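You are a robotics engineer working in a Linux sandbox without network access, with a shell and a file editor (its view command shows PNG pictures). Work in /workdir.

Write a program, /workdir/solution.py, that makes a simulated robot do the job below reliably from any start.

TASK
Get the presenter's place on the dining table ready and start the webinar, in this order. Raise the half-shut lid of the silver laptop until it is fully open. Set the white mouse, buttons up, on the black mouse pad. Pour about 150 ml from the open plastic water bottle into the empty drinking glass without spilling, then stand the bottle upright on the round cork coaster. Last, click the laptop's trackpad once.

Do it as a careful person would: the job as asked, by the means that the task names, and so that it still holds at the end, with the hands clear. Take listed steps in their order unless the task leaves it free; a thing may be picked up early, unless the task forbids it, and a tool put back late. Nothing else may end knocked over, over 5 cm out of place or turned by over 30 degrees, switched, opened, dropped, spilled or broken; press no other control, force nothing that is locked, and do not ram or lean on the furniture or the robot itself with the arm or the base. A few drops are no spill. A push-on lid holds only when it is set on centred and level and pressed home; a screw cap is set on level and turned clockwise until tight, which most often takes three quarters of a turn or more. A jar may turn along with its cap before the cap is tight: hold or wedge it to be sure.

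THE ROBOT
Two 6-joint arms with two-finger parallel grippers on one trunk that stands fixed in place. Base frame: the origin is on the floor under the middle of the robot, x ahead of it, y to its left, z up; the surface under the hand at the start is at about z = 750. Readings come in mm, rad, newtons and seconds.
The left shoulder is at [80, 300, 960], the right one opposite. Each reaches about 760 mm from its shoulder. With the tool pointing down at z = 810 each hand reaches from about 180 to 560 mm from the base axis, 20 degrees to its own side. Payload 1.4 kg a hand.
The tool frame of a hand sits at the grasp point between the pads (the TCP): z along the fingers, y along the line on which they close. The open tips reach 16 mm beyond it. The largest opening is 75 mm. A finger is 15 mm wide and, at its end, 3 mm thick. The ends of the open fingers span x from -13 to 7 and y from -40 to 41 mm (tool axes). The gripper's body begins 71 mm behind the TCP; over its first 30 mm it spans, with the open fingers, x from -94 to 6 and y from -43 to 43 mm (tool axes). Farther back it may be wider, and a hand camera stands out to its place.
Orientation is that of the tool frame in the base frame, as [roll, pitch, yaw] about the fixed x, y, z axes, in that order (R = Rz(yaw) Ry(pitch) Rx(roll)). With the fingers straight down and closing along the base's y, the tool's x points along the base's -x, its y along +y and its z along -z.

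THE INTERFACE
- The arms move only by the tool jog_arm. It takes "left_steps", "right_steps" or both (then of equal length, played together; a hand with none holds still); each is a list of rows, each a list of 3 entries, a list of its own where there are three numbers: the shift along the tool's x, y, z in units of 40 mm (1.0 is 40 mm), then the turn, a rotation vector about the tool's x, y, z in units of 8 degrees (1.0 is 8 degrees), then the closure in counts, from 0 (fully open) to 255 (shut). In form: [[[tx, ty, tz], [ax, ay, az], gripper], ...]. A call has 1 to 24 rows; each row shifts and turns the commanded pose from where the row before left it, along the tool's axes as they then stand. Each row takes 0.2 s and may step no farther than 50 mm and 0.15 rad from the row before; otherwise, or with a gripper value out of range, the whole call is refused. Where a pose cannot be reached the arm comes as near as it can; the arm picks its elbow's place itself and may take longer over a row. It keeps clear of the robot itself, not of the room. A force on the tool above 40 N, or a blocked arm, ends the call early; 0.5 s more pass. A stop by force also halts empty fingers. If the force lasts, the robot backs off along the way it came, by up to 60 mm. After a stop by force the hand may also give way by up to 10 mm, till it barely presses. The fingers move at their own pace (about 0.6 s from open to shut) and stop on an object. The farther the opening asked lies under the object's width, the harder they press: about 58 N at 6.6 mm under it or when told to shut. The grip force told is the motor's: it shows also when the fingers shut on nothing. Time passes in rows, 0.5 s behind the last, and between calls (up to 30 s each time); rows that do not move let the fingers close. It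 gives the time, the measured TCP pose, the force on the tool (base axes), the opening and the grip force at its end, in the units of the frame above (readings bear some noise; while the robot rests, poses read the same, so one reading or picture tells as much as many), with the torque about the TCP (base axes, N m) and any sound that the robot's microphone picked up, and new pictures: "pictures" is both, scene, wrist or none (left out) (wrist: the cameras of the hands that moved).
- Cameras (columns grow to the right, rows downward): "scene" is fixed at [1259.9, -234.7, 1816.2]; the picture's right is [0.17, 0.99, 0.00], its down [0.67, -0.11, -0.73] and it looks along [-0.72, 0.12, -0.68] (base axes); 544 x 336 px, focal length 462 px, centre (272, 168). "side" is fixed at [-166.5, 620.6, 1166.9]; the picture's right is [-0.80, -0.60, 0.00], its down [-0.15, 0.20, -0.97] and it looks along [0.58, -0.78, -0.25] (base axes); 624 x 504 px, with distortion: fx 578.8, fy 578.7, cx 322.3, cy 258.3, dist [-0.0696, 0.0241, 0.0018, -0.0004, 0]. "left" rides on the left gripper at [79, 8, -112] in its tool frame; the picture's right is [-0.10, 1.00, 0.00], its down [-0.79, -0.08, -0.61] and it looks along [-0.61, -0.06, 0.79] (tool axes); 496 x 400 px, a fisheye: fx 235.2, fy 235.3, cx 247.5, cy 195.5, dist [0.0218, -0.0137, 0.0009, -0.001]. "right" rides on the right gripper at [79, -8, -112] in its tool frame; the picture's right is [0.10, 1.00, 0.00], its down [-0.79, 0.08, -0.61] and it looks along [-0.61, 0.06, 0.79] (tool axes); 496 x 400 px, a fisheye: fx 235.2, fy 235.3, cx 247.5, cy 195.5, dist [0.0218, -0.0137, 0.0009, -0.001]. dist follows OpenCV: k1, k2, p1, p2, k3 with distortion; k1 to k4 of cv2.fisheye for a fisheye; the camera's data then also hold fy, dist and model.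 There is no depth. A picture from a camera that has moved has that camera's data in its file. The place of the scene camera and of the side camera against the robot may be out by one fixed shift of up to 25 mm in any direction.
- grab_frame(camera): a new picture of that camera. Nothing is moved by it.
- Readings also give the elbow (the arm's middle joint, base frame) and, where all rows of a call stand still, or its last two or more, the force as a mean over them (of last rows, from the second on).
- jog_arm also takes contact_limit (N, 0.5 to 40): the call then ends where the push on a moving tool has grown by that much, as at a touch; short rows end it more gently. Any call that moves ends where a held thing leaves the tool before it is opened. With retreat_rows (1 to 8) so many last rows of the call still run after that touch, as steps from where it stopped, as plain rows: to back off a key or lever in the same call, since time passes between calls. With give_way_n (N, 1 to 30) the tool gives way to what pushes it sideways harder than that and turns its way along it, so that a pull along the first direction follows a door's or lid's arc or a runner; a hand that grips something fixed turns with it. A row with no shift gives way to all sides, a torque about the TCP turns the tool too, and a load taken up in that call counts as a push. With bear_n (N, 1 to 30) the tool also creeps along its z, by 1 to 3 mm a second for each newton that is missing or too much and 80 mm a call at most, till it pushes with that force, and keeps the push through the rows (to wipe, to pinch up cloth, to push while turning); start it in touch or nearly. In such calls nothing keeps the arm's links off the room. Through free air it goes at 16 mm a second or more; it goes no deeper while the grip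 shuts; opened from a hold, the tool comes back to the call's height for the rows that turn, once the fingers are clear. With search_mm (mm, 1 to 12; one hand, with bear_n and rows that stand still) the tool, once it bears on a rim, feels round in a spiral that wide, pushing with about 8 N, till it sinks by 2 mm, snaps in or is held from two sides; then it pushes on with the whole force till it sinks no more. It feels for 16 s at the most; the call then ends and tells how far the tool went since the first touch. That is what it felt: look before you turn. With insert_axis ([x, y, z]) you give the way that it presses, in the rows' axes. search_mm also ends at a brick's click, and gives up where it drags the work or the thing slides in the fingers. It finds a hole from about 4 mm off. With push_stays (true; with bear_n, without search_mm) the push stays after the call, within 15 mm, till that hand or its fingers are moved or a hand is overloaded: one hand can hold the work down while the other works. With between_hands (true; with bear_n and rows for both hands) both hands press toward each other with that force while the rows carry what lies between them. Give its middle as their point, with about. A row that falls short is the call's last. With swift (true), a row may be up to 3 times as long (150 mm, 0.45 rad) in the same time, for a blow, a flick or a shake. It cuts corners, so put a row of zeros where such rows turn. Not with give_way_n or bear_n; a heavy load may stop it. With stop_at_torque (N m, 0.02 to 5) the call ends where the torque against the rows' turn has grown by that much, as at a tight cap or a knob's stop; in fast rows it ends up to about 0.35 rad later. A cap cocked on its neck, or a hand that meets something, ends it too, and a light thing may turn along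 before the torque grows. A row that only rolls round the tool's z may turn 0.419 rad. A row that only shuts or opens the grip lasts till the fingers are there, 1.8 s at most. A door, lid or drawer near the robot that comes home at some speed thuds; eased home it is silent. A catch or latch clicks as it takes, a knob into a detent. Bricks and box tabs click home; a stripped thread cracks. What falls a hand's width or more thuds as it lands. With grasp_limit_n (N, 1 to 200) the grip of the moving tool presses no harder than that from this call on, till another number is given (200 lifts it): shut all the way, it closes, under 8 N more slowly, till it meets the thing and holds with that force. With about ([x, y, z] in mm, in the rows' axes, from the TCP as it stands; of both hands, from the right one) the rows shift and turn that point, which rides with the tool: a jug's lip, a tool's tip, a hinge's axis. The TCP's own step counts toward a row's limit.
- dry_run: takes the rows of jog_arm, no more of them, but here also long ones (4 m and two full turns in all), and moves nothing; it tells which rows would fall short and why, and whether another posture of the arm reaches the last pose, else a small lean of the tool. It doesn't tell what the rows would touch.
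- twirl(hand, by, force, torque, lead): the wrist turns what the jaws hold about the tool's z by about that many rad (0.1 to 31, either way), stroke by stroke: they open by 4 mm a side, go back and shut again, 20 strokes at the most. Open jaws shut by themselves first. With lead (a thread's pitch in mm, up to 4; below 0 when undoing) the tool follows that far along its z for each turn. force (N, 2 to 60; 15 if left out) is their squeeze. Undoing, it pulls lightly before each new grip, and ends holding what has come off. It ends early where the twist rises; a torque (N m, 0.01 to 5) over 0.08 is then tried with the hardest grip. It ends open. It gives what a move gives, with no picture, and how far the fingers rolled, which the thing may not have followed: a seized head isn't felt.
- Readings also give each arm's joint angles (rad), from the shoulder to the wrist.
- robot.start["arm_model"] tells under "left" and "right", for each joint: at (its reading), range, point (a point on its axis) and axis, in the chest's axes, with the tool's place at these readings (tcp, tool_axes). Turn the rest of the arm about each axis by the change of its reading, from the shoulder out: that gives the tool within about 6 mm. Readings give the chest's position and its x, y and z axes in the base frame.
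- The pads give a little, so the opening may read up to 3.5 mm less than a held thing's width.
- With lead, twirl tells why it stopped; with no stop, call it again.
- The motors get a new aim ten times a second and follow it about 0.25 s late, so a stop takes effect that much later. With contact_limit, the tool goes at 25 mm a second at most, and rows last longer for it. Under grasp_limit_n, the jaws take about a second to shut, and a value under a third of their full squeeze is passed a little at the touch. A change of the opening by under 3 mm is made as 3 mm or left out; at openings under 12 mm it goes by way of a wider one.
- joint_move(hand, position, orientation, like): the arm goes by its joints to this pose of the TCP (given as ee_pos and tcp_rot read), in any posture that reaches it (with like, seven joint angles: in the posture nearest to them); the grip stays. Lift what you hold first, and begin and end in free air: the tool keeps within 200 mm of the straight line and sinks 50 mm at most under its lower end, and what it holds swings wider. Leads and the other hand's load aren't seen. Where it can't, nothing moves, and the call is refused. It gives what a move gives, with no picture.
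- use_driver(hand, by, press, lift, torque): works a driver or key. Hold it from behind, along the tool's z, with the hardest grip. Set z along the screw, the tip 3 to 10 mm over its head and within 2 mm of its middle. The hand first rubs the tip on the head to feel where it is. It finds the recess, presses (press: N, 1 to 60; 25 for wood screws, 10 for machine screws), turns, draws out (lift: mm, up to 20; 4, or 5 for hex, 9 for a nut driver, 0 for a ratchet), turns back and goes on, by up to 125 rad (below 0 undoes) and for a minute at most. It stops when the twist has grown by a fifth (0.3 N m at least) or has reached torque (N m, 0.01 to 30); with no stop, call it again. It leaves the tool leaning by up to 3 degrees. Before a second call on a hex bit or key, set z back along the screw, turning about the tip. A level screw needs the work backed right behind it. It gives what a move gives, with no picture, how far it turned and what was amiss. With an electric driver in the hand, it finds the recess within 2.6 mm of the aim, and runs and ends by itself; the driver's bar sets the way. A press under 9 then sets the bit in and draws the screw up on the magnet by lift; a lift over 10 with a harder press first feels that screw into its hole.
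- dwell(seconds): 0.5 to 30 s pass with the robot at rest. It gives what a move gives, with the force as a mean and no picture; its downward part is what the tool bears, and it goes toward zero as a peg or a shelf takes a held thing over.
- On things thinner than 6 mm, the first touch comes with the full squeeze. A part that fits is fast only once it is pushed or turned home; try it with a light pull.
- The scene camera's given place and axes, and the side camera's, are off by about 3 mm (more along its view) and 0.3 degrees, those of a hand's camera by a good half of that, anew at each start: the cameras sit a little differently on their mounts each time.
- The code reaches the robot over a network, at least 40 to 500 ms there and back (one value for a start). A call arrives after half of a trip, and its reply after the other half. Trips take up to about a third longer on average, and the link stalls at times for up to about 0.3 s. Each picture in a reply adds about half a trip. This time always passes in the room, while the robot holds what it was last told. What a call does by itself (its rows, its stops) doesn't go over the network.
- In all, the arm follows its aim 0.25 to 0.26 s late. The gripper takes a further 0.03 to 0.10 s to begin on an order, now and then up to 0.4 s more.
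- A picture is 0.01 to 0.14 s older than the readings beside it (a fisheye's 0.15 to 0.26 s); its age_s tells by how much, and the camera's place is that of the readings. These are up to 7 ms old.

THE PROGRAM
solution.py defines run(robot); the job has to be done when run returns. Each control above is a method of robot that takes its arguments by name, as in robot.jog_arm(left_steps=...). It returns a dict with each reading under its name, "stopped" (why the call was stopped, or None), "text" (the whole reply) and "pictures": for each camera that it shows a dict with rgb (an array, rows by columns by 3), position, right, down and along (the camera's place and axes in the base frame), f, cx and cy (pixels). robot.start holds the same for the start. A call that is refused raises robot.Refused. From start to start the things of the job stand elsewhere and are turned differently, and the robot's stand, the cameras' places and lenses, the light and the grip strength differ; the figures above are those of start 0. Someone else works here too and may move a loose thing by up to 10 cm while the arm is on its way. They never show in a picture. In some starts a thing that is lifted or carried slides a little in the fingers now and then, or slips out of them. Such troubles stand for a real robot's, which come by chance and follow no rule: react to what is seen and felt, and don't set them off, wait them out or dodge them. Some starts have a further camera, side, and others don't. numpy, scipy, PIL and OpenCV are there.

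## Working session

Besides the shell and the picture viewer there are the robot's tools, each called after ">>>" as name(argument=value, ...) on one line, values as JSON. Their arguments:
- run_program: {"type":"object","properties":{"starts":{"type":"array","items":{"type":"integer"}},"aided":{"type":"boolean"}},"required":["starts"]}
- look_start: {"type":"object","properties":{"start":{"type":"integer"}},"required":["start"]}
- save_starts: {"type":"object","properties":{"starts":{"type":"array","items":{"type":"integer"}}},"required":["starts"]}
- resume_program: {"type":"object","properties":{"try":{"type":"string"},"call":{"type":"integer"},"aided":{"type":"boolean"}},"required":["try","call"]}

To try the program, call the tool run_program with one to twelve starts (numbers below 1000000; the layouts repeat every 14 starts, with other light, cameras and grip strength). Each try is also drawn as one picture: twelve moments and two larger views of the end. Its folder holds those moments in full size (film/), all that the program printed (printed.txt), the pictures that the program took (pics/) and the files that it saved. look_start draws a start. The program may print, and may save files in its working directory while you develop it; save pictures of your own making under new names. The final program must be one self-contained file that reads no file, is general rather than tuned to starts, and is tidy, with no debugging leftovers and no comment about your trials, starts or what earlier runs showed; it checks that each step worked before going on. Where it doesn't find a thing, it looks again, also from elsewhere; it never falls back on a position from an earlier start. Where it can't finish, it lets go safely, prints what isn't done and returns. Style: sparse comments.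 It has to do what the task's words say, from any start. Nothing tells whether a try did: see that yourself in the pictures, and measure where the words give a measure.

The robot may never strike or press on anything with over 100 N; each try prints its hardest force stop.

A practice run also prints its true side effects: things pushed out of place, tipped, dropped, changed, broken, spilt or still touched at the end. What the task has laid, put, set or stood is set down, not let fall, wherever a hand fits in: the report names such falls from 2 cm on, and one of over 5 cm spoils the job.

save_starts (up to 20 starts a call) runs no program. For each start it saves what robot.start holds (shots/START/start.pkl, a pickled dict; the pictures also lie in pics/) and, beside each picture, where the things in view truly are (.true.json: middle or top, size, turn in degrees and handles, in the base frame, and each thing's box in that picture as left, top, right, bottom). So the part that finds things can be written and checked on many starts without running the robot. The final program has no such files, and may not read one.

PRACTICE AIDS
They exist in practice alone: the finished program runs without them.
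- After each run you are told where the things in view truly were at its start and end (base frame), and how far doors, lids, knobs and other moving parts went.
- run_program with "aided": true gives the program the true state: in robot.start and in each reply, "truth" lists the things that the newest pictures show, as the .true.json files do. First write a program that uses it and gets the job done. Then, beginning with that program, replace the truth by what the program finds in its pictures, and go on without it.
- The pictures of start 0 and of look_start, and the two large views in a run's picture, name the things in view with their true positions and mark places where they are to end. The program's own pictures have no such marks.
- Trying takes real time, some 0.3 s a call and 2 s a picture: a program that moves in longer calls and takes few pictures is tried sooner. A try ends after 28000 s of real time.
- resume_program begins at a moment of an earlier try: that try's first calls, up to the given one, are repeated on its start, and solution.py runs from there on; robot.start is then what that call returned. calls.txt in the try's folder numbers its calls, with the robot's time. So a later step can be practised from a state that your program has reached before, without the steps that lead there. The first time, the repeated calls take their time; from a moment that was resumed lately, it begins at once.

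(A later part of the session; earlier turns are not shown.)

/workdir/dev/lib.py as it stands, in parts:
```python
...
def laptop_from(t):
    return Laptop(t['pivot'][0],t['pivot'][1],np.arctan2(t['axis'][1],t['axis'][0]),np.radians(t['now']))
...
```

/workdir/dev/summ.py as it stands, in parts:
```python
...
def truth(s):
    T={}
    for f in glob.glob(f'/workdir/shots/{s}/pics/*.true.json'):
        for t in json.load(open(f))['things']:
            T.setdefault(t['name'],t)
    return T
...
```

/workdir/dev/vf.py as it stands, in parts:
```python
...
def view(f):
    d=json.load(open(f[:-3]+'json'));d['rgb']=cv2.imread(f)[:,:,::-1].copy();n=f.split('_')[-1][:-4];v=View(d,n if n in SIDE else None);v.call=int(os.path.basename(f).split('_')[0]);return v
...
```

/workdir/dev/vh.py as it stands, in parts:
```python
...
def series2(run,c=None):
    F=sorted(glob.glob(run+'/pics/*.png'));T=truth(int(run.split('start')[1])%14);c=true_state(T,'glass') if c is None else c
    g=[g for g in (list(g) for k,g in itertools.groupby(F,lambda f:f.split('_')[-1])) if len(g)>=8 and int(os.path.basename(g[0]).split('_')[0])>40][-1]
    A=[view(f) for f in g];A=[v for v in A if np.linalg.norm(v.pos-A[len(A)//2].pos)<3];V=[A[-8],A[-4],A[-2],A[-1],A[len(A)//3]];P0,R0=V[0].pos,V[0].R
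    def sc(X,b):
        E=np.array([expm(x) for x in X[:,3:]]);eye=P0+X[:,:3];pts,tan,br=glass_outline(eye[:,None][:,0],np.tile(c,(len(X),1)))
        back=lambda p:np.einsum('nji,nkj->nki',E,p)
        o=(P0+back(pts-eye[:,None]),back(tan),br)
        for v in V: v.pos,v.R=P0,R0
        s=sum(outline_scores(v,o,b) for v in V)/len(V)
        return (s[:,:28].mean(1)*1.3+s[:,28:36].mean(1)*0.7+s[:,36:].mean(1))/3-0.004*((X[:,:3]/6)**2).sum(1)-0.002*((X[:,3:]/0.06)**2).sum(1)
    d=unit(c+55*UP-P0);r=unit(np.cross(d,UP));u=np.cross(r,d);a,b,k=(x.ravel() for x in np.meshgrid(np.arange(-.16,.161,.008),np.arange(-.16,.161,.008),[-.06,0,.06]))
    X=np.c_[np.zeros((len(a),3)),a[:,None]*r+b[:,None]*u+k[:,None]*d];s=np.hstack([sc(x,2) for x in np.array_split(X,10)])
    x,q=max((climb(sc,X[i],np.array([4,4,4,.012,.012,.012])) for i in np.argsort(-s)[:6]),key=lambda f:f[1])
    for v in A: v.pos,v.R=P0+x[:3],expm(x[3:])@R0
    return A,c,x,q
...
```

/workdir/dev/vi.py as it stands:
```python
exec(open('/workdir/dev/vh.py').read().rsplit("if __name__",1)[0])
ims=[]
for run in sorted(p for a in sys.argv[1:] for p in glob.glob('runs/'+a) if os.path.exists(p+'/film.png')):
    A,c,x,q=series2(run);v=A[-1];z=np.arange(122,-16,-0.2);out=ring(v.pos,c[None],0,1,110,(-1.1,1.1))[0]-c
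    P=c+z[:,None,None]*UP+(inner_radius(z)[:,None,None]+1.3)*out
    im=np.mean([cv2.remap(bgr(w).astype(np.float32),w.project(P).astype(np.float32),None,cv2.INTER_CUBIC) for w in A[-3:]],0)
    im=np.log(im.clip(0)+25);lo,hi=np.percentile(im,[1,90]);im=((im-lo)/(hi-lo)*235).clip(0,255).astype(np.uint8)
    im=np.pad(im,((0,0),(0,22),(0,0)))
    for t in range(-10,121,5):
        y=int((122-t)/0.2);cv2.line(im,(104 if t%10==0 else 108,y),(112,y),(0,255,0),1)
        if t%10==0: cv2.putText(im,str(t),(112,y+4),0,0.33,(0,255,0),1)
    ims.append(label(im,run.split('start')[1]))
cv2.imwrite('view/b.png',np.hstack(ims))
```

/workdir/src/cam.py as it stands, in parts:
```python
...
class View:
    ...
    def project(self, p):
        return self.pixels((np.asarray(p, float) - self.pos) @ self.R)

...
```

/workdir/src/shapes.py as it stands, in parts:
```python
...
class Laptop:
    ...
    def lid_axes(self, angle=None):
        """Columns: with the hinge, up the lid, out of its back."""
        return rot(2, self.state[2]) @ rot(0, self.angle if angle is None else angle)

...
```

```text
truly, at the start (base frame, mm): laptop lid middle [596.0, 111.0, 846.0], turned to 44.4 degrees (shut 0.0, open 105.0); computer mouse middle [271.0, -9.0, 764.0], turned 160.0 degrees; mouse pad middle [324.0, 202.0, 762.0], turned 0.0 degrees; water bottle middle [470.0, -98.0, 856.0], turned 155.0 degrees; drinking glass middle [464.0, -214.0, 805.0], turned -171.0 degrees; cork coaster middle [412.0, -329.0, 753.0], turned 5.0 degrees; trackpad middle [651.0, 209.0, 765.0], slid to -0.0 (shut 0.0, open 1.0); right arrow key middle [506.0, 215.0, 764.0], slid to -0.0 (shut 0.0, open 2.0); right shift key middle [507.0, 192.0, 764.0], slid to -0.0 (shut 0.0, open 2.0); enter key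 middle [493.0, 178.0, 764.0], slid to -0.0 (shut 0.0, open 2.0); down arrow key middle [523.0, 205.0, 764.0], slid to -0.0 (shut 0.0, open 2.0); backslash key middle [478.0, 165.0, 764.0], slid to -0.0 (shut 0.0, open 2.0); delete key middle [473.0, 145.0, 764.0], slid to -0.0 (shut 0.0, open 2.0); right bracket key middle [495.0, 155.0, 764.0], slid to -0.0 (shut 0.0, open 2.0); up arrow key middle [539.0, 196.0, 764.0], slid to -0.0 (shut 0.0, open 2.0); quote key middle [516.0, 165.0, 764.0], slid to -0.0 (shut 0.0, open 2.0)
truly, at the end (base frame, mm): laptop lid middle [538.0, 10.0, 869.0], turned to 107.6 degrees (shut 0.0, open 105.0); computer mouse middle [323.0, 181.0, 768.0], turned -74.0 degrees; mouse pad middle [324.0, 202.0, 762.0], turned 0.0 degrees; water bottle middle [414.0, -332.0, 862.0], turned -157.0 degrees; drinking glass middle [464.0, -214.0, 805.0], turned -171.0 degrees; cork coaster middle [412.0, -329.0, 753.0], turned 5.0 degrees; trackpad middle [651.0, 207.0, 766.0], slid to -0.0 (shut 0.0, open 1.0); left mouse button middle [344.0, 203.0, 771.0], slid to -0.0 (shut 0.0, open 1.0); right mouse button middle [352.0, 173.0, 771.0], slid to -0.0 (shut 0.0, open 1.0); right arrow key middle [506.0, 214.0, 765.0], slid to -0.0 (shut 0.0, open 2.0); enter key middle [493.0, 177.0, 765.0], slid to -0.0 (shut 0.0, open 2.0); delete key middle [472.0, 145.0, 765.0], slid to -0.0 (shut 0.0, open 2.0); right shift key middle [507.0, 191.0, 765.0], slid to -0.0 (shut 0.0, open 2.0); right bracket key middle [494.0, 154.0, 765.0], slid to -0.0 (shut 0.0, open 2.0); down arrow key middle [523.0, 204.0, 765.0], slid to -0.0 (shut 0.0, open 2.0); louder key middle [477.0, 122.0, 765.0], slid to -0.0 (shut 0.0, open 2.0)
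truly, parts that move: laptop lid turns from 0 (shut) to 105 (open) degrees: 44.4 at the start, 44.4 to 107.6 on the way, 107.6 at the end; trackpad slides from 0 (shut) to 1 (open) mm: -0 at the start, -0 to 1 on the way, -0 at the end; right arrow key slides from 0 (shut) to 2 (open) mm: -0 at the start, -0 to -0 on the way, -0 at the end; right shift key slides from 0 (shut) to 2 (open) mm: -0 at the start, -0 to -0 on the way, -0 at the end; enter key slides from 0 (shut) to 2 (open) mm: -0 at the start, -0 to -0 on the way, -0 at the end; down arrow key slides from 0 (shut) to 2 (open) mm: -0 at the start, -0 to -0 on the way, -0 at the end; backslash key slides from 0 (shut) to 2 (open) mm: -0 at the start, -0 to -0 on the way, -0 at the end; delete key slides from 0 (shut) to 2 (open) mm: -0 at the start, -0 to -0 on the way, -0 at the end
All done, with about 150 ml in the glass.

start 186: the program ran to its end; ended at 429 s after 394 calls; force stops 0; side effects: none; picture: runs/046_start186/film.png
truly, at the start (base frame, mm): laptop lid middle [646.0, 111.0, 847.0], turned to 44.8 degrees (shut 0.0, open 105.0); computer mouse middle [326.0, -26.0, 764.0], turned -59.0 degrees; mouse pad middle [374.0, 202.0, 762.0], turned 0.0 degrees; water bottle middle [532.0, -190.0, 856.0], turned 126.0 degrees; drinking glass middle [340.0, -179.0, 805.0], turned 161.0 degrees; cork coaster middle [349.0, -312.0, 753.0], turned 30.0 degrees; trackpad middle [701.0, 209.0, 765.0], slid to -0.0 (shut 0.0, open 1.0); right arrow key middle [556.0, 215.0, 764.0], slid to -0.0 (shut 0.0, open 2.0); right shift key middle [557.0, 192.0, 764.0], slid to -0.0 (shut 0.0, open 2.0); delete key middle [523.0, 145.0, 764.0], slid to -0.0 (shut 0.0, open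 2.0); down arrow key middle [573.0, 205.0, 764.0], slid to -0.0 (shut 0.0, open 2.0); up arrow key middle [589.0, 196.0, 764.0], slid to -0.0 (shut 0.0, open 2.0); slash key middle [584.0, 177.0, 764.0], slid to -0.0 (shut 0.0, open 2.0); lid middle [600.0, -400.0, 756.0], turned 0.0 degrees; left arrow key middle [606.0, 187.0, 764.0], slid to -0.0 (shut 0.0, open 2.0); period key middle [601.0, 167.0, 764.0], slid to -0.0 (shut 0.0, open 2.0)
truly, at the end (base frame, mm): laptop lid middle [589.0, 10.0, 869.0], turned to 107.2 degrees (shut 0.0, open 105.0); computer mouse middle [370.0, 184.0, 768.0], turned 105.0 degrees; mouse pad middle [374.0, 202.0, 762.0], turned 0.0 degrees; water bottle middle [350.0, -312.0, 862.0], turned 43.0 degrees; drinking glass middle [415.0, -168.0, 805.0], turned 160.0 degrees; cork coaster middle [349.0, -312.0, 753.0], turned 30.0 degrees; trackpad middle [701.0, 207.0, 766.0], slid to -0.0 (shut 0.0, open 1.0); right mouse button middle [341.0, 193.0, 771.0], slid to -0.0 (shut 0.0, open 1.0); left mouse button middle [349.0, 163.0, 771.0], slid to -0.0 (shut 0.0, open 1.0); backslash key middle [527.0, 163.0, 765.0], slid to -0.0 (shut 0.0, open 2.0); right arrow key middle [556.0, 213.0, 765.0], slid to -0.0 (shut 0.0, open 2.0); delete key middle [522.0, 144.0, 765.0], slid to -0.0 (shut 0.0, open 2.0); enter key middle [543.0, 176.0, 765.0], slid to -0.0 (shut 0.0, open 2.0); right shift key middle [557.0, 191.0, 765.0], slid to -0.0 (shut 0.0, open 2.0); right bracket key middle [544.0, 154.0, 765.0], slid to -0.0 (shut 0.0, open 2.0); down arrow key middle [572.0, 204.0, 765.0], slid to -0.0 (shut 0.0, open 2.0)
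truly, parts that move: laptop lid turns from 0 (shut) to 105 (open) degrees: 44.8 at the start, 44.8 to 107.2 on the way, 107.2 at the end; trackpad slides from 0 (shut) to 1 (open) mm: -0 at the start, -0 to 1 on the way, -0 at the end; right arrow key slides from 0 (shut) to 2 (open) mm: -0 at the start, -0 to -0 on the way, -0 at the end; right shift key slides from 0 (shut) to 2 (open) mm: -0 at the start, -0 to -0 on the way, -0 at the end; delete key slides from 0 (shut) to 2 (open) mm: -0 at the start, -0 to -0 on the way, -0 at the end; down arrow key slides from 0 (shut) to 2 (open) mm: -0 at the start, -0 to -0 on the way, -0 at the end; up arrow key slides from 0 (shut) to 2 (open) mm: -0 at the start, -0 to -0 on the way, -0 at the end; slash key slides from 0 (shut) to 2 (open) mm: -0 at the start, -0 to -0 on the way, -0 at the end
Trying anew to pour the water: the glass is out of sight
All done, with about 153 ml in the glass.

start 187: the program ran to its end; ended at 451 s after 367 calls; force stops 0; side effects: none; picture: runs/046_start187/film.png
truly, at the start (base frame, mm): laptop lid middle [646.0, 111.0, 847.0], turned to 44.8 degrees (shut 0.0, open 105.0); computer mouse middle [334.0, -76.0, 764.0], turned 81.0 degrees; mouse pad middle [374.0, 202.0, 762.0], turned 0.0 degrees; water bottle middle [526.0, -135.0, 856.0], turned -86.0 degrees; drinking glass middle [353.0, -187.0, 805.0], turned -109.0 degrees; cork coaster middle [422.0, -397.0, 753.0], turned 100.0 degrees; trackpad middle [701.0, 209.0, 765.0], slid to -0.0 (shut 0.0, open 1.0); right arrow key middle [556.0, 215.0, 764.0], slid to -0.0 (shut 0.0, open 2.0); enter key middle [543.0, 178.0, 764.0], slid to -0.0 (shut 0.0, open 2.0); right shift key middle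 [557.0, 192.0, 764.0], slid to -0.0 (shut 0.0, open 2.0); delete key middle [523.0, 145.0, 764.0], slid to -0.0 (shut 0.0, open 2.0); lid middle [600.0, -400.0, 756.0], turned 0.0 degrees; left mouse button middle [306.0, -87.0, 767.0], slid to -0.0 (shut 0.0, open 1.0); mouse wheel middle [309.0, -72.0, 768.0], turned to 0.0 degrees (shut 0.0, open 360.0); right mouse button middle [311.0, -56.0, 767.0], slid to -0.0 (shut 0.0, open 1.0); laptop middle [667.0, 149.0, 758.0], turned 151.0 degrees
truly, at the end (base frame, mm): laptop lid middle [588.0, 9.0, 869.0], turned to 107.8 degrees (shut 0.0, open 105.0); computer mouse middle [367.0, 181.0, 768.0], turned 90.0 degrees; mouse pad middle [374.0, 202.0, 762.0], turned 0.0 degrees; water bottle middle [423.0, -399.0, 862.0], turned -120.0 degrees; drinking glass middle [353.0, -187.0, 805.0], turned -109.0 degrees; cork coaster middle [422.0, -397.0, 753.0], turned 100.0 degrees; trackpad middle [701.0, 207.0, 766.0], slid to -0.0 (shut 0.0, open 1.0); right mouse button middle [341.0, 197.0, 771.0], slid to -0.0 (shut 0.0, open 1.0); left mouse button middle [341.0, 166.0, 771.0], slid to -0.0 (shut 0.0, open 1.0); delete key middle [522.0, 144.0, 765.0], slid to -0.0 (shut 0.0, open 2.0); enter key middle [543.0, 176.0, 765.0], slid to -0.0 (shut 0.0, open 2.0); right shift key middle [557.0, 191.0, 765.0], slid to -0.0 (shut 0.0, open 2.0); down arrow key middle [572.0, 204.0, 765.0], slid to -0.0 (shut 0.0, open 2.0); quote key middle [566.0, 163.0, 765.0], slid to -0.0 (shut 0.0, open 2.0)
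truly, parts that move: laptop lid turns from 0 (shut) to 105 (open) degrees: 44.8 at the start, 44.8 to 107.8 on the way, 107.8 at the end; trackpad slides from 0 (shut) to 1 (open) mm: -0 at the start, -0 to 1 on the way, -0 at the end; right arrow key slides from 0 (shut) to 2 (open) mm: -0 at the start, -0 to -0 on the way, -0 at the end; enter key slides from 0 (shut) to 2 (open) mm: -0 at the start, -0 to -0 on the way, -0 at the end; right shift key slides from 0 (shut) to 2 (open) mm: -0 at the start, -0 to -0 on the way, -0 at the end; delete key slides from 0 (shut) to 2 (open) mm: -0 at the start, -0 to -0 on the way, -0 at the end; left mouse button slides from 0 (shut) to 1 (open) mm: -0 at the start, -0 to -0 on the way, -0 at the end; mouse wheel turns from 0 (shut) to 360 (open) degrees: 0 at the start, 0 to 0 on the way, 0 at the end
All done, with about 151 ml in the glass.

start 188: the program ran to its end; ended at 836 s after 660 calls; force stops 0; side effects: none; picture: runs/046_start188/film.png
truly, at the start (base frame, mm): laptop lid middle [596.0, 61.0, 847.0], turned to 44.8 degrees (shut 0.0, open 105.0); computer mouse middle [275.0, -92.0, 764.0], turned 54.0 degrees; mouse pad middle [324.0, 152.0, 762.0], turned 0.0 degrees; water bottle middle [556.0, -306.0, 856.0], turned 162.0 degrees; drinking glass middle [425.0, -151.0, 805.0], turned -88.0 degrees; cork coaster middle [310.0, -366.0, 753.0], turned -179.0 degrees; trackpad middle [651.0, 159.0, 765.0], slid to -0.0 (shut 0.0, open 1.0); right arrow key middle [506.0, 165.0, 764.0], slid to -0.0 (shut 0.0, open 2.0); down arrow key middle [523.0, 155.0, 764.0], slid to -0.0 (shut 0.0, open 2.0); right shift key middle [507.0, 142.0, 764.0], slid to -0.0 (shut 0.0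, open 2.0); enter key middle [493.0, 128.0, 764.0], slid to -0.0 (shut 0.0, open 2.0); backslash key middle [478.0, 115.0, 764.0], slid to -0.0 (shut 0.0, open 2.0); up arrow key middle [539.0, 146.0, 764.0], slid to -0.0 (shut 0.0, open 2.0); lid middle [550.0, -450.0, 756.0], turned 0.0 degrees; right bracket key middle [495.0, 105.0, 764.0], slid to -0.0 (shut 0.0, open 2.0); delete key middle [473.0, 95.0, 764.0], slid to -0.0 (shut 0.0, open 2.0)
truly, at the end (base frame, mm): laptop lid middle [538.0, -40.0, 869.0], turned to 107.6 degrees (shut 0.0, open 105.0); computer mouse middle [317.0, 135.0, 768.0], turned 106.0 degrees; mouse pad middle [324.0, 152.0, 762.0], turned 0.0 degrees; water bottle middle [311.0, -366.0, 862.0], turned 100.0 degrees; drinking glass middle [425.0, -151.0, 805.0], turned -88.0 degrees; cork coaster middle [310.0, -366.0, 753.0], turned -179.0 degrees; trackpad middle [651.0, 157.0, 766.0], slid to -0.0 (shut 0.0, open 1.0); right mouse button middle [288.0, 143.0, 771.0], slid to -0.0 (shut 0.0, open 1.0); mouse wheel middle [293.0, 128.0, 772.0], turned to 0.0 degrees (shut 0.0, open 360.0); left mouse button middle [297.0, 113.0, 771.0], slid to -0.0 (shut 0.0, open 1.0); right arrow key middle [506.0, 164.0, 765.0], slid to -0.0 (shut 0.0, open 2.0); backslash key middle [477.0, 114.0, 765.0], slid to -0.0 (shut 0.0, open 2.0); enter key middle [493.0, 127.0, 765.0], slid to -0.0 (shut 0.0, open 2.0); right shift key middle [507.0, 141.0, 765.0], slid to -0.0 (shut 0.0, open 2.0); delete key middle [472.0, 95.0, 765.0], slid to -0.0 (shut 0.0, open 2.0); down arrow key middle [523.0, 154.0, 765.0], slid to -0.0 (shut 0.0, open 2.0)
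truly, parts that move: laptop lid turns from 0 (shut) to 105 (open) degrees: 44.8 at the start, 44.8 to 107.6 on the way, 107.6 at the end; trackpad slides from 0 (shut) to 1 (open) mm: -0 at the start, -0 to 1 on the way, -0 at the end; right arrow key slides from 0 (shut) to 2 (open) mm: -0 at the start, -0 to -0 on the way, -0 at the end; down arrow key slides from 0 (shut) to 2 (open) mm: -0 at the start, -0 to -0 on the way, -0 at the end; right shift key slides from 0 (shut) to 2 (open) mm: -0 at the start, -0 to -0 on the way, -0 at the end; enter key slides from 0 (shut) to 2 (open) mm: -0 at the start, -0 to -0 on the way, -0 at the end; backslash key slides from 0 (shut) to 2 (open) mm: -0 at the start, -0 to -0 on the way, -0 at the end; up arrow key slides from 0 (shut) to 2 (open) mm: -0 at the start, -0 to -0 on the way, -0 at the end
Trying anew to pour the water: the glass is out of sight
Trying anew to pour the water: the glass is out of sight
Trying anew to pour the water: the glass is out of sight
Trying anew to pour the water: the glass has moved
Trying anew to pour the water: the glass is out of sight
Trying anew to pour the water: the glass has moved
Trying anew to pour the water: the glass is out of sight
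Trying anew to pour the water: the glass is out of sight
All done, with about 147 ml in the glass.

start 189: the program ran to its end; ended at 400 s after 350 calls; force stops 0; side effects: none; picture: runs/046_start189/film.png
truly, at the start (base frame, mm): laptop lid middle [646.0, 161.0, 847.0], turned to 44.8 degrees (shut 0.0, open 105.0); computer mouse middle [383.0, 31.0, 764.0], turned 98.0 degrees; mouse pad middle [374.0, 252.0, 762.0], turned 0.0 degrees; water bottle middle [586.0, -198.0, 856.0], turned -85.0 degrees; drinking glass middle [465.0, -70.0, 805.0], turned 8.0 degrees; cork coaster middle [379.0, -219.0, 753.0], turned 177.0 degrees; trackpad middle [701.0, 259.0, 765.0], slid to -0.0 (shut 0.0, open 1.0); right arrow key middle [556.0, 265.0, 764.0], slid to -0.0 (shut 0.0, open 2.0); enter key middle [543.0, 228.0, 764.0], slid to -0.0 (shut 0.0, open 2.0); right shift key middle [557.0, 242.0, 764.0], slid to -0.0 (shut 0.0, open 2.0); down arrow key middle [573.0, 255.0, 764.0], slid to -0.0 (shut 0.0, open 2.0); quote key middle [566.0, 215.0, 764.0], slid to -0.0 (shut 0.0, open 2.0); up arrow key middle [589.0, 246.0, 764.0], slid to -0.0 (shut 0.0, open 2.0); slash key middle [584.0, 227.0, 764.0], slid to -0.0 (shut 0.0, open 2.0); lid middle [600.0, -350.0, 756.0], turned 0.0 degrees; left arrow key middle [606.0, 237.0, 764.0], slid to -0.0 (shut 0.0, open 2.0)
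truly, at the end (base frame, mm): laptop lid middle [588.0, 60.0, 869.0], turned to 107.5 degrees (shut 0.0, open 105.0); computer mouse middle [373.0, 235.0, 768.0], turned 90.0 degrees; mouse pad middle [374.0, 252.0, 762.0], turned 0.0 degrees; water bottle middle [383.0, -220.0, 862.0], turned -48.0 degrees; drinking glass middle [465.0, -70.0, 805.0], turned 8.0 degrees; cork coaster middle [379.0, -219.0, 753.0], turned 177.0 degrees; trackpad middle [701.0, 257.0, 766.0], slid to -0.0 (shut 0.0, open 1.0); right mouse button middle [347.0, 250.0, 771.0], slid to -0.0 (shut 0.0, open 1.0); left mouse button middle [347.0, 219.0, 771.0], slid to -0.0 (shut 0.0, open 1.0); power key middle [510.0, 182.0, 765.0], slid to -0.0 (shut 0.0, open 2.0); delete key middle [522.0, 194.0, 765.0], slid to -0.0 (shut 0.0, open 2.0); enter key middle [543.0, 226.0, 765.0], slid to -0.0 (shut 0.0, open 2.0); right arrow key middle [556.0, 263.0, 765.0], slid to -0.0 (shut 0.0, open 2.0); louder key middle [527.0, 172.0, 765.0], slid to -0.0 (shut 0.0, open 2.0); right shift key middle [557.0, 241.0, 765.0], slid to -0.0 (shut 0.0, open 2.0); equals key middle [543.0, 182.0, 765.0], slid to -0.0 (shut 0.0, open 2.0)
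truly, parts that move: laptop lid turns from 0 (shut) to 105 (open) degrees: 44.8 at the start, 44.8 to 107.5 on the way, 107.5 at the end; trackpad slides from 0 (shut) to 1 (open) mm: -0 at the start, -0 to 1 on the way, -0 at the end; right arrow key slides from 0 (shut) to 2 (open) mm: -0 at the start, -0 to -0 on the way, -0 at the end; enter key slides from 0 (shut) to 2 (open) mm: -0 at the start, -0 to -0 on the way, -0 at the end; right shift key slides from 0 (shut) to 2 (open) mm: -0 at the start, -0 to -0 on the way, -0 at the end; down arrow key slides from 0 (shut) to 2 (open) mm: -0 at the start, -0 to -0 on the way, -0 at the end; quote key slides from 0 (shut) to 2 (open) mm: -0 at the start, -0 to -0 on the way, -0 at the end; up arrow key slides from 0 (shut) to 2 (open) mm: -0 at the start, -0 to -0 on the way, -0 at the end
All done, with about 154 ml in the glass.

start 190: the program ran to its end; ended at 493 s after 382 calls; force stops 0; side effects: none; picture: runs/046_start190/film.png
truly, at the start (base frame, mm): laptop lid middle [596.0, 111.0, 847.0], turned to 44.8 degrees (shut 0.0, open 105.0); computer mouse middle [268.0, 0.0, 764.0], turned 167.0 degrees; mouse pad middle [324.0, 202.0, 762.0], turned 0.0 degrees; water bottle middle [574.0, -183.0, 856.0], turned -166.0 degrees; drinking glass middle [406.0, -123.0, 805.0], turned 131.0 degrees; cork coaster middle [384.0, -264.0, 753.0], turned 116.0 degrees; trackpad middle [651.0, 209.0, 765.0], slid to -0.0 (shut 0.0, open 1.0); right arrow key middle [506.0, 215.0, 764.0], slid to -0.0 (shut 0.0, open 2.0); right shift key middle [507.0, 192.0, 764.0], slid to -0.0 (shut 0.0, open 2.0); enter key middle [493.0, 178.0, 764.0], slid to -0.0 (shut 0.0, open 2.0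); down arrow key middle [523.0, 205.0, 764.0], slid to -0.0 (shut 0.0, open 2.0); backslash key middle [478.0, 165.0, 764.0], slid to -0.0 (shut 0.0, open 2.0); delete key middle [473.0, 145.0, 764.0], slid to -0.0 (shut 0.0, open 2.0); right bracket key middle [495.0, 155.0, 764.0], slid to -0.0 (shut 0.0, open 2.0); up arrow key middle [539.0, 196.0, 764.0], slid to -0.0 (shut 0.0, open 2.0); quote key middle [516.0, 165.0, 764.0], slid to -0.0 (shut 0.0, open 2.0)
truly, at the end (base frame, mm): laptop lid middle [536.0, 6.0, 868.0], turned to 109.6 degrees (shut 0.0, open 105.0); computer mouse middle [321.0, 185.0, 768.0], turned -74.0 degrees; mouse pad middle [324.0, 202.0, 762.0], turned 0.0 degrees; water bottle middle [388.0, -267.0, 862.0], turned -133.0 degrees; drinking glass middle [406.0, -123.0, 805.0], turned 131.0 degrees; cork coaster middle [384.0, -264.0, 753.0], turned 116.0 degrees; trackpad middle [651.0, 207.0, 766.0], slid to -0.0 (shut 0.0, open 1.0); left mouse button middle [341.0, 207.0, 771.0], slid to -0.0 (shut 0.0, open 1.0); right mouse button middle [350.0, 177.0, 771.0], slid to -0.0 (shut 0.0, open 1.0); backslash key middle [477.0, 163.0, 765.0], slid to -0.0 (shut 0.0, open 2.0); right arrow key middle [506.0, 213.0, 765.0], slid to -0.0 (shut 0.0, open 2.0); enter key middle [493.0, 176.0, 765.0], slid to -0.0 (shut 0.0, open 2.0); delete key middle [472.0, 144.0, 765.0], slid to -0.0 (shut 0.0, open 2.0); right shift key middle [507.0, 191.0, 765.0], slid to -0.0 (shut 0.0, open 2.0); right bracket key middle [494.0, 154.0, 765.0], slid to -0.0 (shut 0.0, open 2.0); down arrow key middle [522.0, 204.0, 765.0], slid to -0.0 (shut 0.0, open 2.0)
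truly, parts that move: laptop lid turns from 0 (shut) to 105 (open) degrees: 44.8 at the start, 44.8 to 109.6 on the way, 109.6 at the end; trackpad slides from 0 (shut) to 1 (open) mm: -0 at the start, -0 to 1 on the way, -0 at the end; right arrow key slides from 0 (shut) to 2 (open) mm: -0 at the start, -0 to -0 on the way, -0 at the end; right shift key slides from 0 (shut) to 2 (open) mm: -0 at the start, -0 to -0 on the way, -0 at the end; enter key slides from 0 (shut) to 2 (open) mm: -0 at the start, -0 to -0 on the way, -0 at the end; down arrow key slides from 0 (shut) to 2 (open) mm: -0 at the start, -0 to -0 on the way, -0 at the end; backslash key slides from 0 (shut) to 2 (open) mm: -0 at the start, -0 to -0 on the way, -0 at the end; delete key slides from 0 (shut) to 2 (open) mm: -0 at the start, -0 to -0 on the way, -0 at the end
Trying anew to set the mouse on its pad: the mouse has turned
Trying anew to set the mouse on its pad: the mouse has turned
All done, with about 148 ml in the glass.

start 191: the program ran to its end; ended at 550 s after 355 calls; force stops 0; side effects: none; picture: runs/046_start191/film.png
truly, at the start (base frame, mm): laptop lid middle [696.0, 111.0, 847.0], turned to 44.8 degrees (shut 0.0, open 105.0); computer mouse middle [427.0, -6.0, 764.0], turned -104.0 degrees; mouse pad middle [424.0, 202.0, 762.0], turned 0.0 degrees; water bottle middle [599.0, -141.0, 856.0], turned -99.0 degrees; drinking glass middle [402.0, -96.0, 805.0], turned 88.0 degrees; cork coaster middle [550.0, -287.0, 753.0], turned 76.0 degrees; trackpad middle [751.0, 209.0, 765.0], slid to -0.0 (shut 0.0, open 1.0); right arrow key middle [606.0, 215.0, 764.0], slid to -0.0 (shut 0.0, open 2.0); down arrow key middle [623.0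, 205.0, 764.0], slid to -0.0 (shut 0.0, open 2.0); up arrow key middle [639.0, 196.0, 764.0], slid to -0.0 (shut 0.0, open 2.0); lid middle [650.0, -400.0, 756.0], turned 0.0 degrees; right mouse button middle [448.0, -27.0, 767.0], slid to -0.0 (shut 0.0, open 1.0); left arrow key middle [656.0, 187.0, 764.0], slid to -0.0 (shut 0.0, open 2.0); menu key middle [673.0, 177.0, 764.0], slid to -0.0 (shut 0.0, open 2.0); left mouse button middle [456.0, 3.0, 767.0], slid to -0.0 (shut 0.0, open 1.0); laptop middle [717.0, 149.0, 758.0], turned 151.0 degrees
truly, at the end (base frame, mm): laptop lid middle [639.0, 10.0, 869.0], turned to 107.2 degrees (shut 0.0, open 105.0); computer mouse middle [417.0, 181.0, 768.0], turned -88.0 degrees; mouse pad middle [424.0, 202.0, 762.0], turned 0.0 degrees; water bottle middle [550.0, -290.0, 862.0], turned -111.0 degrees; drinking glass middle [402.0, -96.0, 805.0], turned 88.0 degrees; cork coaster middle [550.0, -287.0, 753.0], turned 76.0 degrees; trackpad middle [751.0, 207.0, 766.0], slid to -0.0 (shut 0.0, open 1.0); left mouse button middle [443.0, 197.0, 771.0], slid to -0.0 (shut 0.0, open 1.0); right mouse button middle [443.0, 166.0, 771.0], slid to -0.0 (shut 0.0, open 1.0)
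truly, parts that move: laptop lid turns from 0 (shut) to 105 (open) degrees: 44.8 at the start, 44.8 to 107.2 on the way, 107.2 at the end; trackpad slides from 0 (shut) to 1 (open) mm: -0 at the start, -0 to 1 on the way, -0 at the end; right arrow key slides from 0 (shut) to 2 (open) mm: -0 at the start, -0 to -0 on the way, -0 at the end; down arrow key slides from 0 (shut) to 2 (open) mm: -0 at the start, -0 to -0 on the way, -0 at the end; up arrow key slides from 0 (shut) to 2 (open) mm: -0 at the start, -0 to -0 on the way, -0 at the end; right mouse button slides from 0 (shut) to 1 (open) mm: -0 at the start, -0 to -0 on the way, -0 at the end; left arrow key slides from 0 (shut) to 2 (open) mm: -0 at the start, -0 to -0 on the way, -0 at the end; menu key slides from 0 (shut) to 2 (open) mm: -0 at the start, -0 to -0 on the way, -0 at the end
All done, with about 148 ml in the glass.

start 192: the program ran to its end; ended at 393 s after 376 calls; force stops 0; side effects: none; picture: runs/046_start192/film.png
truly, at the start (base frame, mm): laptop lid middle [596.0, 161.0, 847.0], turned to 44.8 degrees (shut 0.0, open 105.0); computer mouse middle [303.0, 6.0, 764.0], turned 23.0 degrees; mouse pad middle [324.0, 252.0, 762.0], turned 0.0 degrees; water bottle middle [543.0, -84.0, 856.0], turned -47.0 degrees; drinking glass middle [306.0, -156.0, 805.0], turned -18.0 degrees; cork coaster middle [447.0, -231.0, 753.0], turned 160.0 degrees; trackpad middle [651.0, 259.0, 765.0], slid to -0.0 (shut 0.0, open 1.0); right arrow key middle [506.0, 265.0, 764.0], slid to -0.0 (shut 0.0, open 2.0); enter key middle [493.0, 228.0, 764.0], slid to -0.0 (shut 0.0, open 2.0); right shift key middle [507.0, 242.0, 764.0], slid to -0.0 (shut 0.0, open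 2.0); down arrow key middle [523.0, 255.0, 764.0], slid to -0.0 (shut 0.0, open 2.0); quote key middle [516.0, 215.0, 764.0], slid to -0.0 (shut 0.0, open 2.0); up arrow key middle [539.0, 246.0, 764.0], slid to -0.0 (shut 0.0, open 2.0); slash key middle [534.0, 227.0, 764.0], slid to -0.0 (shut 0.0, open 2.0); lid middle [550.0, -350.0, 756.0], turned 0.0 degrees; left arrow key middle [556.0, 237.0, 764.0], slid to -0.0 (shut 0.0, open 2.0)
truly, at the end (base frame, mm): laptop lid middle [538.0, 59.0, 869.0], turned to 108.0 degrees (shut 0.0, open 105.0); computer mouse middle [320.0, 231.0, 768.0], turned 45.0 degrees; mouse pad middle [324.0, 252.0, 762.0], turned 0.0 degrees; water bottle middle [446.0, -229.0, 862.0], turned -97.0 degrees; drinking glass middle [306.0, -156.0, 805.0], turned -18.0 degrees; cork coaster middle [447.0, -231.0, 753.0], turned 160.0 degrees; trackpad middle [651.0, 257.0, 766.0], slid to -0.0 (shut 0.0, open 1.0); mouse wheel middle [302.0, 249.0, 772.0], turned to 0.0 degrees (shut 0.0, open 360.0); right mouse button middle [313.0, 260.0, 771.0], slid to -0.0 (shut 0.0, open 1.0); left mouse button middle [290.0, 238.0, 771.0], slid to -0.0 (shut 0.0, open 1.0); power key middle [460.0, 182.0, 765.0], slid to -0.0 (shut 0.0, open 2.0); delete key middle [472.0, 194.0, 765.0], slid to -0.0 (shut 0.0, open 2.0); enter key middle [493.0, 227.0, 765.0], slid to -0.0 (shut 0.0, open 2.0); right shift key middle [507.0, 241.0, 765.0], slid to -0.0 (shut 0.0, open 2.0); louder key middle [477.0, 172.0, 765.0], slid to -0.0 (shut 0.0, open 2.0); equals key middle [493.0, 183.0, 765.0], slid to -0.0 (shut 0.0, open 2.0)
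truly, parts that move: laptop lid turns from 0 (shut) to 105 (open) degrees: 44.8 at the start, 44.8 to 108 on the way, 108 at the end; trackpad slides from 0 (shut) to 1 (open) mm: -0 at the start, -0 to 1 on the way, -0 at the end; right arrow key slides from 0 (shut) to 2 (open) mm: -0 at the start, -0 to -0 on the way, -0 at the end; enter key slides from 0 (shut) to 2 (open) mm: -0 at the start, -0 to -0 on the way, -0 at the end; right shift key slides from 0 (shut) to 2 (open) mm: -0 at the start, -0 to -0 on the way, -0 at the end; down arrow key slides from 0 (shut) to 2 (open) mm: -0 at the start, -0 to -0 on the way, -0 at the end; quote key slides from 0 (shut) to 2 (open) mm: -0 at the start, -0 to -0 on the way, -0 at the end; up arrow key slides from 0 (shut) to 2 (open) mm: -0 at the start, -0 to -0 on the way, -0 at the end
All done, with about 148 ml in the glass.

start 193: the program ran to its end; ended at 367 s after 346 calls; force stops 0; side effects: none; picture: runs/046_start193/film.png
truly, at the start (base frame, mm): laptop lid middle [596.0, 61.0, 847.0], turned to 44.8 degrees (shut 0.0, open 105.0); computer mouse middle [288.0, -90.0, 764.0], turned -53.0 degrees; mouse pad middle [324.0, 152.0, 762.0], turned 0.0 degrees; water bottle middle [569.0, -214.0, 856.0], turned 32.0 degrees; drinking glass middle [399.0, -211.0, 805.0], turned 32.0 degrees; cork coaster middle [418.0, -393.0, 753.0], turned 151.0 degrees; trackpad middle [651.0, 159.0, 765.0], slid to -0.0 (shut 0.0, open 1.0); right arrow key middle [506.0, 165.0, 764.0], slid to -0.0 (shut 0.0, open 2.0); down arrow key middle [523.0, 155.0, 764.0], slid to -0.0 (shut 0.0, open 2.0); right shift key middle [507.0, 142.0, 764.0], slid to -0.0 (shut 0.0, open 2.0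); enter key middle [493.0, 128.0, 764.0], slid to -0.0 (shut 0.0, open 2.0); backslash key middle [478.0, 115.0, 764.0], slid to -0.0 (shut 0.0, open 2.0); up arrow key middle [539.0, 146.0, 764.0], slid to -0.0 (shut 0.0, open 2.0); lid middle [550.0, -450.0, 756.0], turned 0.0 degrees; right bracket key middle [495.0, 105.0, 764.0], slid to -0.0 (shut 0.0, open 2.0); delete key middle [473.0, 95.0, 764.0], slid to -0.0 (shut 0.0, open 2.0)
truly, at the end (base frame, mm): laptop lid middle [538.0, -41.0, 869.0], turned to 107.8 degrees (shut 0.0, open 105.0); computer mouse middle [317.0, 135.0, 768.0], turned -76.0 degrees; mouse pad middle [324.0, 152.0, 762.0], turned 0.0 degrees; water bottle middle [421.0, -395.0, 862.0], turned 13.0 degrees; drinking glass middle [399.0, -211.0, 805.0], turned 32.0 degrees; cork coaster middle [418.0, -393.0, 753.0], turned 151.0 degrees; trackpad middle [651.0, 157.0, 766.0], slid to -0.0 (shut 0.0, open 1.0); left mouse button middle [338.0, 156.0, 771.0], slid to -0.0 (shut 0.0, open 1.0); right mouse button middle [346.0, 126.0, 771.0], slid to -0.0 (shut 0.0, open 1.0); right arrow key middle [506.0, 164.0, 765.0], slid to -0.0 (shut 0.0, open 2.0); enter key middle [493.0, 127.0, 765.0], slid to -0.0 (shut 0.0, open 2.0); right shift key middle [507.0, 141.0, 765.0], slid to -0.0 (shut 0.0, open 2.0); delete key middle [472.0, 94.0, 765.0], slid to -0.0 (shut 0.0, open 2.0); down arrow key middle [523.0, 154.0, 765.0], slid to -0.0 (shut 0.0, open 2.0); lid middle [550.0, -450.0, 756.0], turned 0.0 degrees; quote key middle [516.0, 114.0, 765.0], slid to -0.0 (shut 0.0, open 2.0)
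truly, parts that move: laptop lid turns from 0 (shut) to 105 (open) degrees: 44.8 at the start, 44.8 to 107.8 on the way, 107.8 at the end; trackpad slides from 0 (shut) to 1 (open) mm: -0 at the start, -0 to 1 on the way, -0 at the end; right arrow key slides from 0 (shut) to 2 (open) mm: -0 at the start, -0 to -0 on the way, -0 at the end; down arrow key slides from 0 (shut) to 2 (open) mm: -0 at the start, -0 to -0 on the way, -0 at the end; right shift key slides from 0 (shut) to 2 (open) mm: -0 at the start, -0 to -0 on the way, -0 at the end; enter key slides from 0 (shut) to 2 (open) mm: -0 at the start, -0 to -0 on the way, -0 at the end; backslash key slides from 0 (shut) to 2 (open) mm: -0 at the start, -0 to -0 on the way, -0 at the end; up arrow key slides from 0 (shut) to 2 (open) mm: -0 at the start, -0 to -0 on the way, -0 at the end
All done, with about 150 ml in the glass.
```

```bash
cd /workdir && export OMP_NUM_THREADS=1 OPENBLAS_NUM_THREADS=1 && sed -i "s/c=true_state(T,'glass') if c is None else c/c=true_state(T,'glass') if 'start186' not in run else np.r_[415.,-168,TABLE]/" dev/vh.py && python3 dev/vi.py '046_*' && cat > dev/vs.py <<'E'
exec(open('/workdir/dev/vf.py').read().rsplit("if __name__",1)[0])
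ims=[]
for run in sorted(p for a in sys.argv[1:] for p in glob.glob('runs/'+a) if os.path.exists(p+'/film.png')):
    F=sorted(glob.glob(run+'/pics/*.png'));T=truth(int(run.split('start')[1])%14)
    v=view(run+'/pics/000_scene.png');v.rgb=cv2.resize(cv2.imread(sorted(glob.glob(run+'/film/*.png'))[-1]),(v.w,v.h))[:,:,::-1]
    L=laptop_from(T['laptop lid']);a,b=np.meshgrid(np.linspace(-1,1,132)*185,np.linspace(250,0,96));ax=L.lid_axes(np.radians(107));P=L.hinge-a[...,None]*ax[:,0]+b[...,None]*ax[:,1]
    last=view([f for f in F if 'scene' in f][-1])
    ims.append(np.vstack([cv2.remap(bgr(w),w.project(P).astype(np.float32),None,cv2.INTER_CUBIC) for w in(last,v)]))
cv2.imwrite('view/a.png',np.vstack([cv2.imread('view/b.png'),np.hstack(ims)]))
E
python3 dev/vs.py '046_*'
```

```text
(no output)
```

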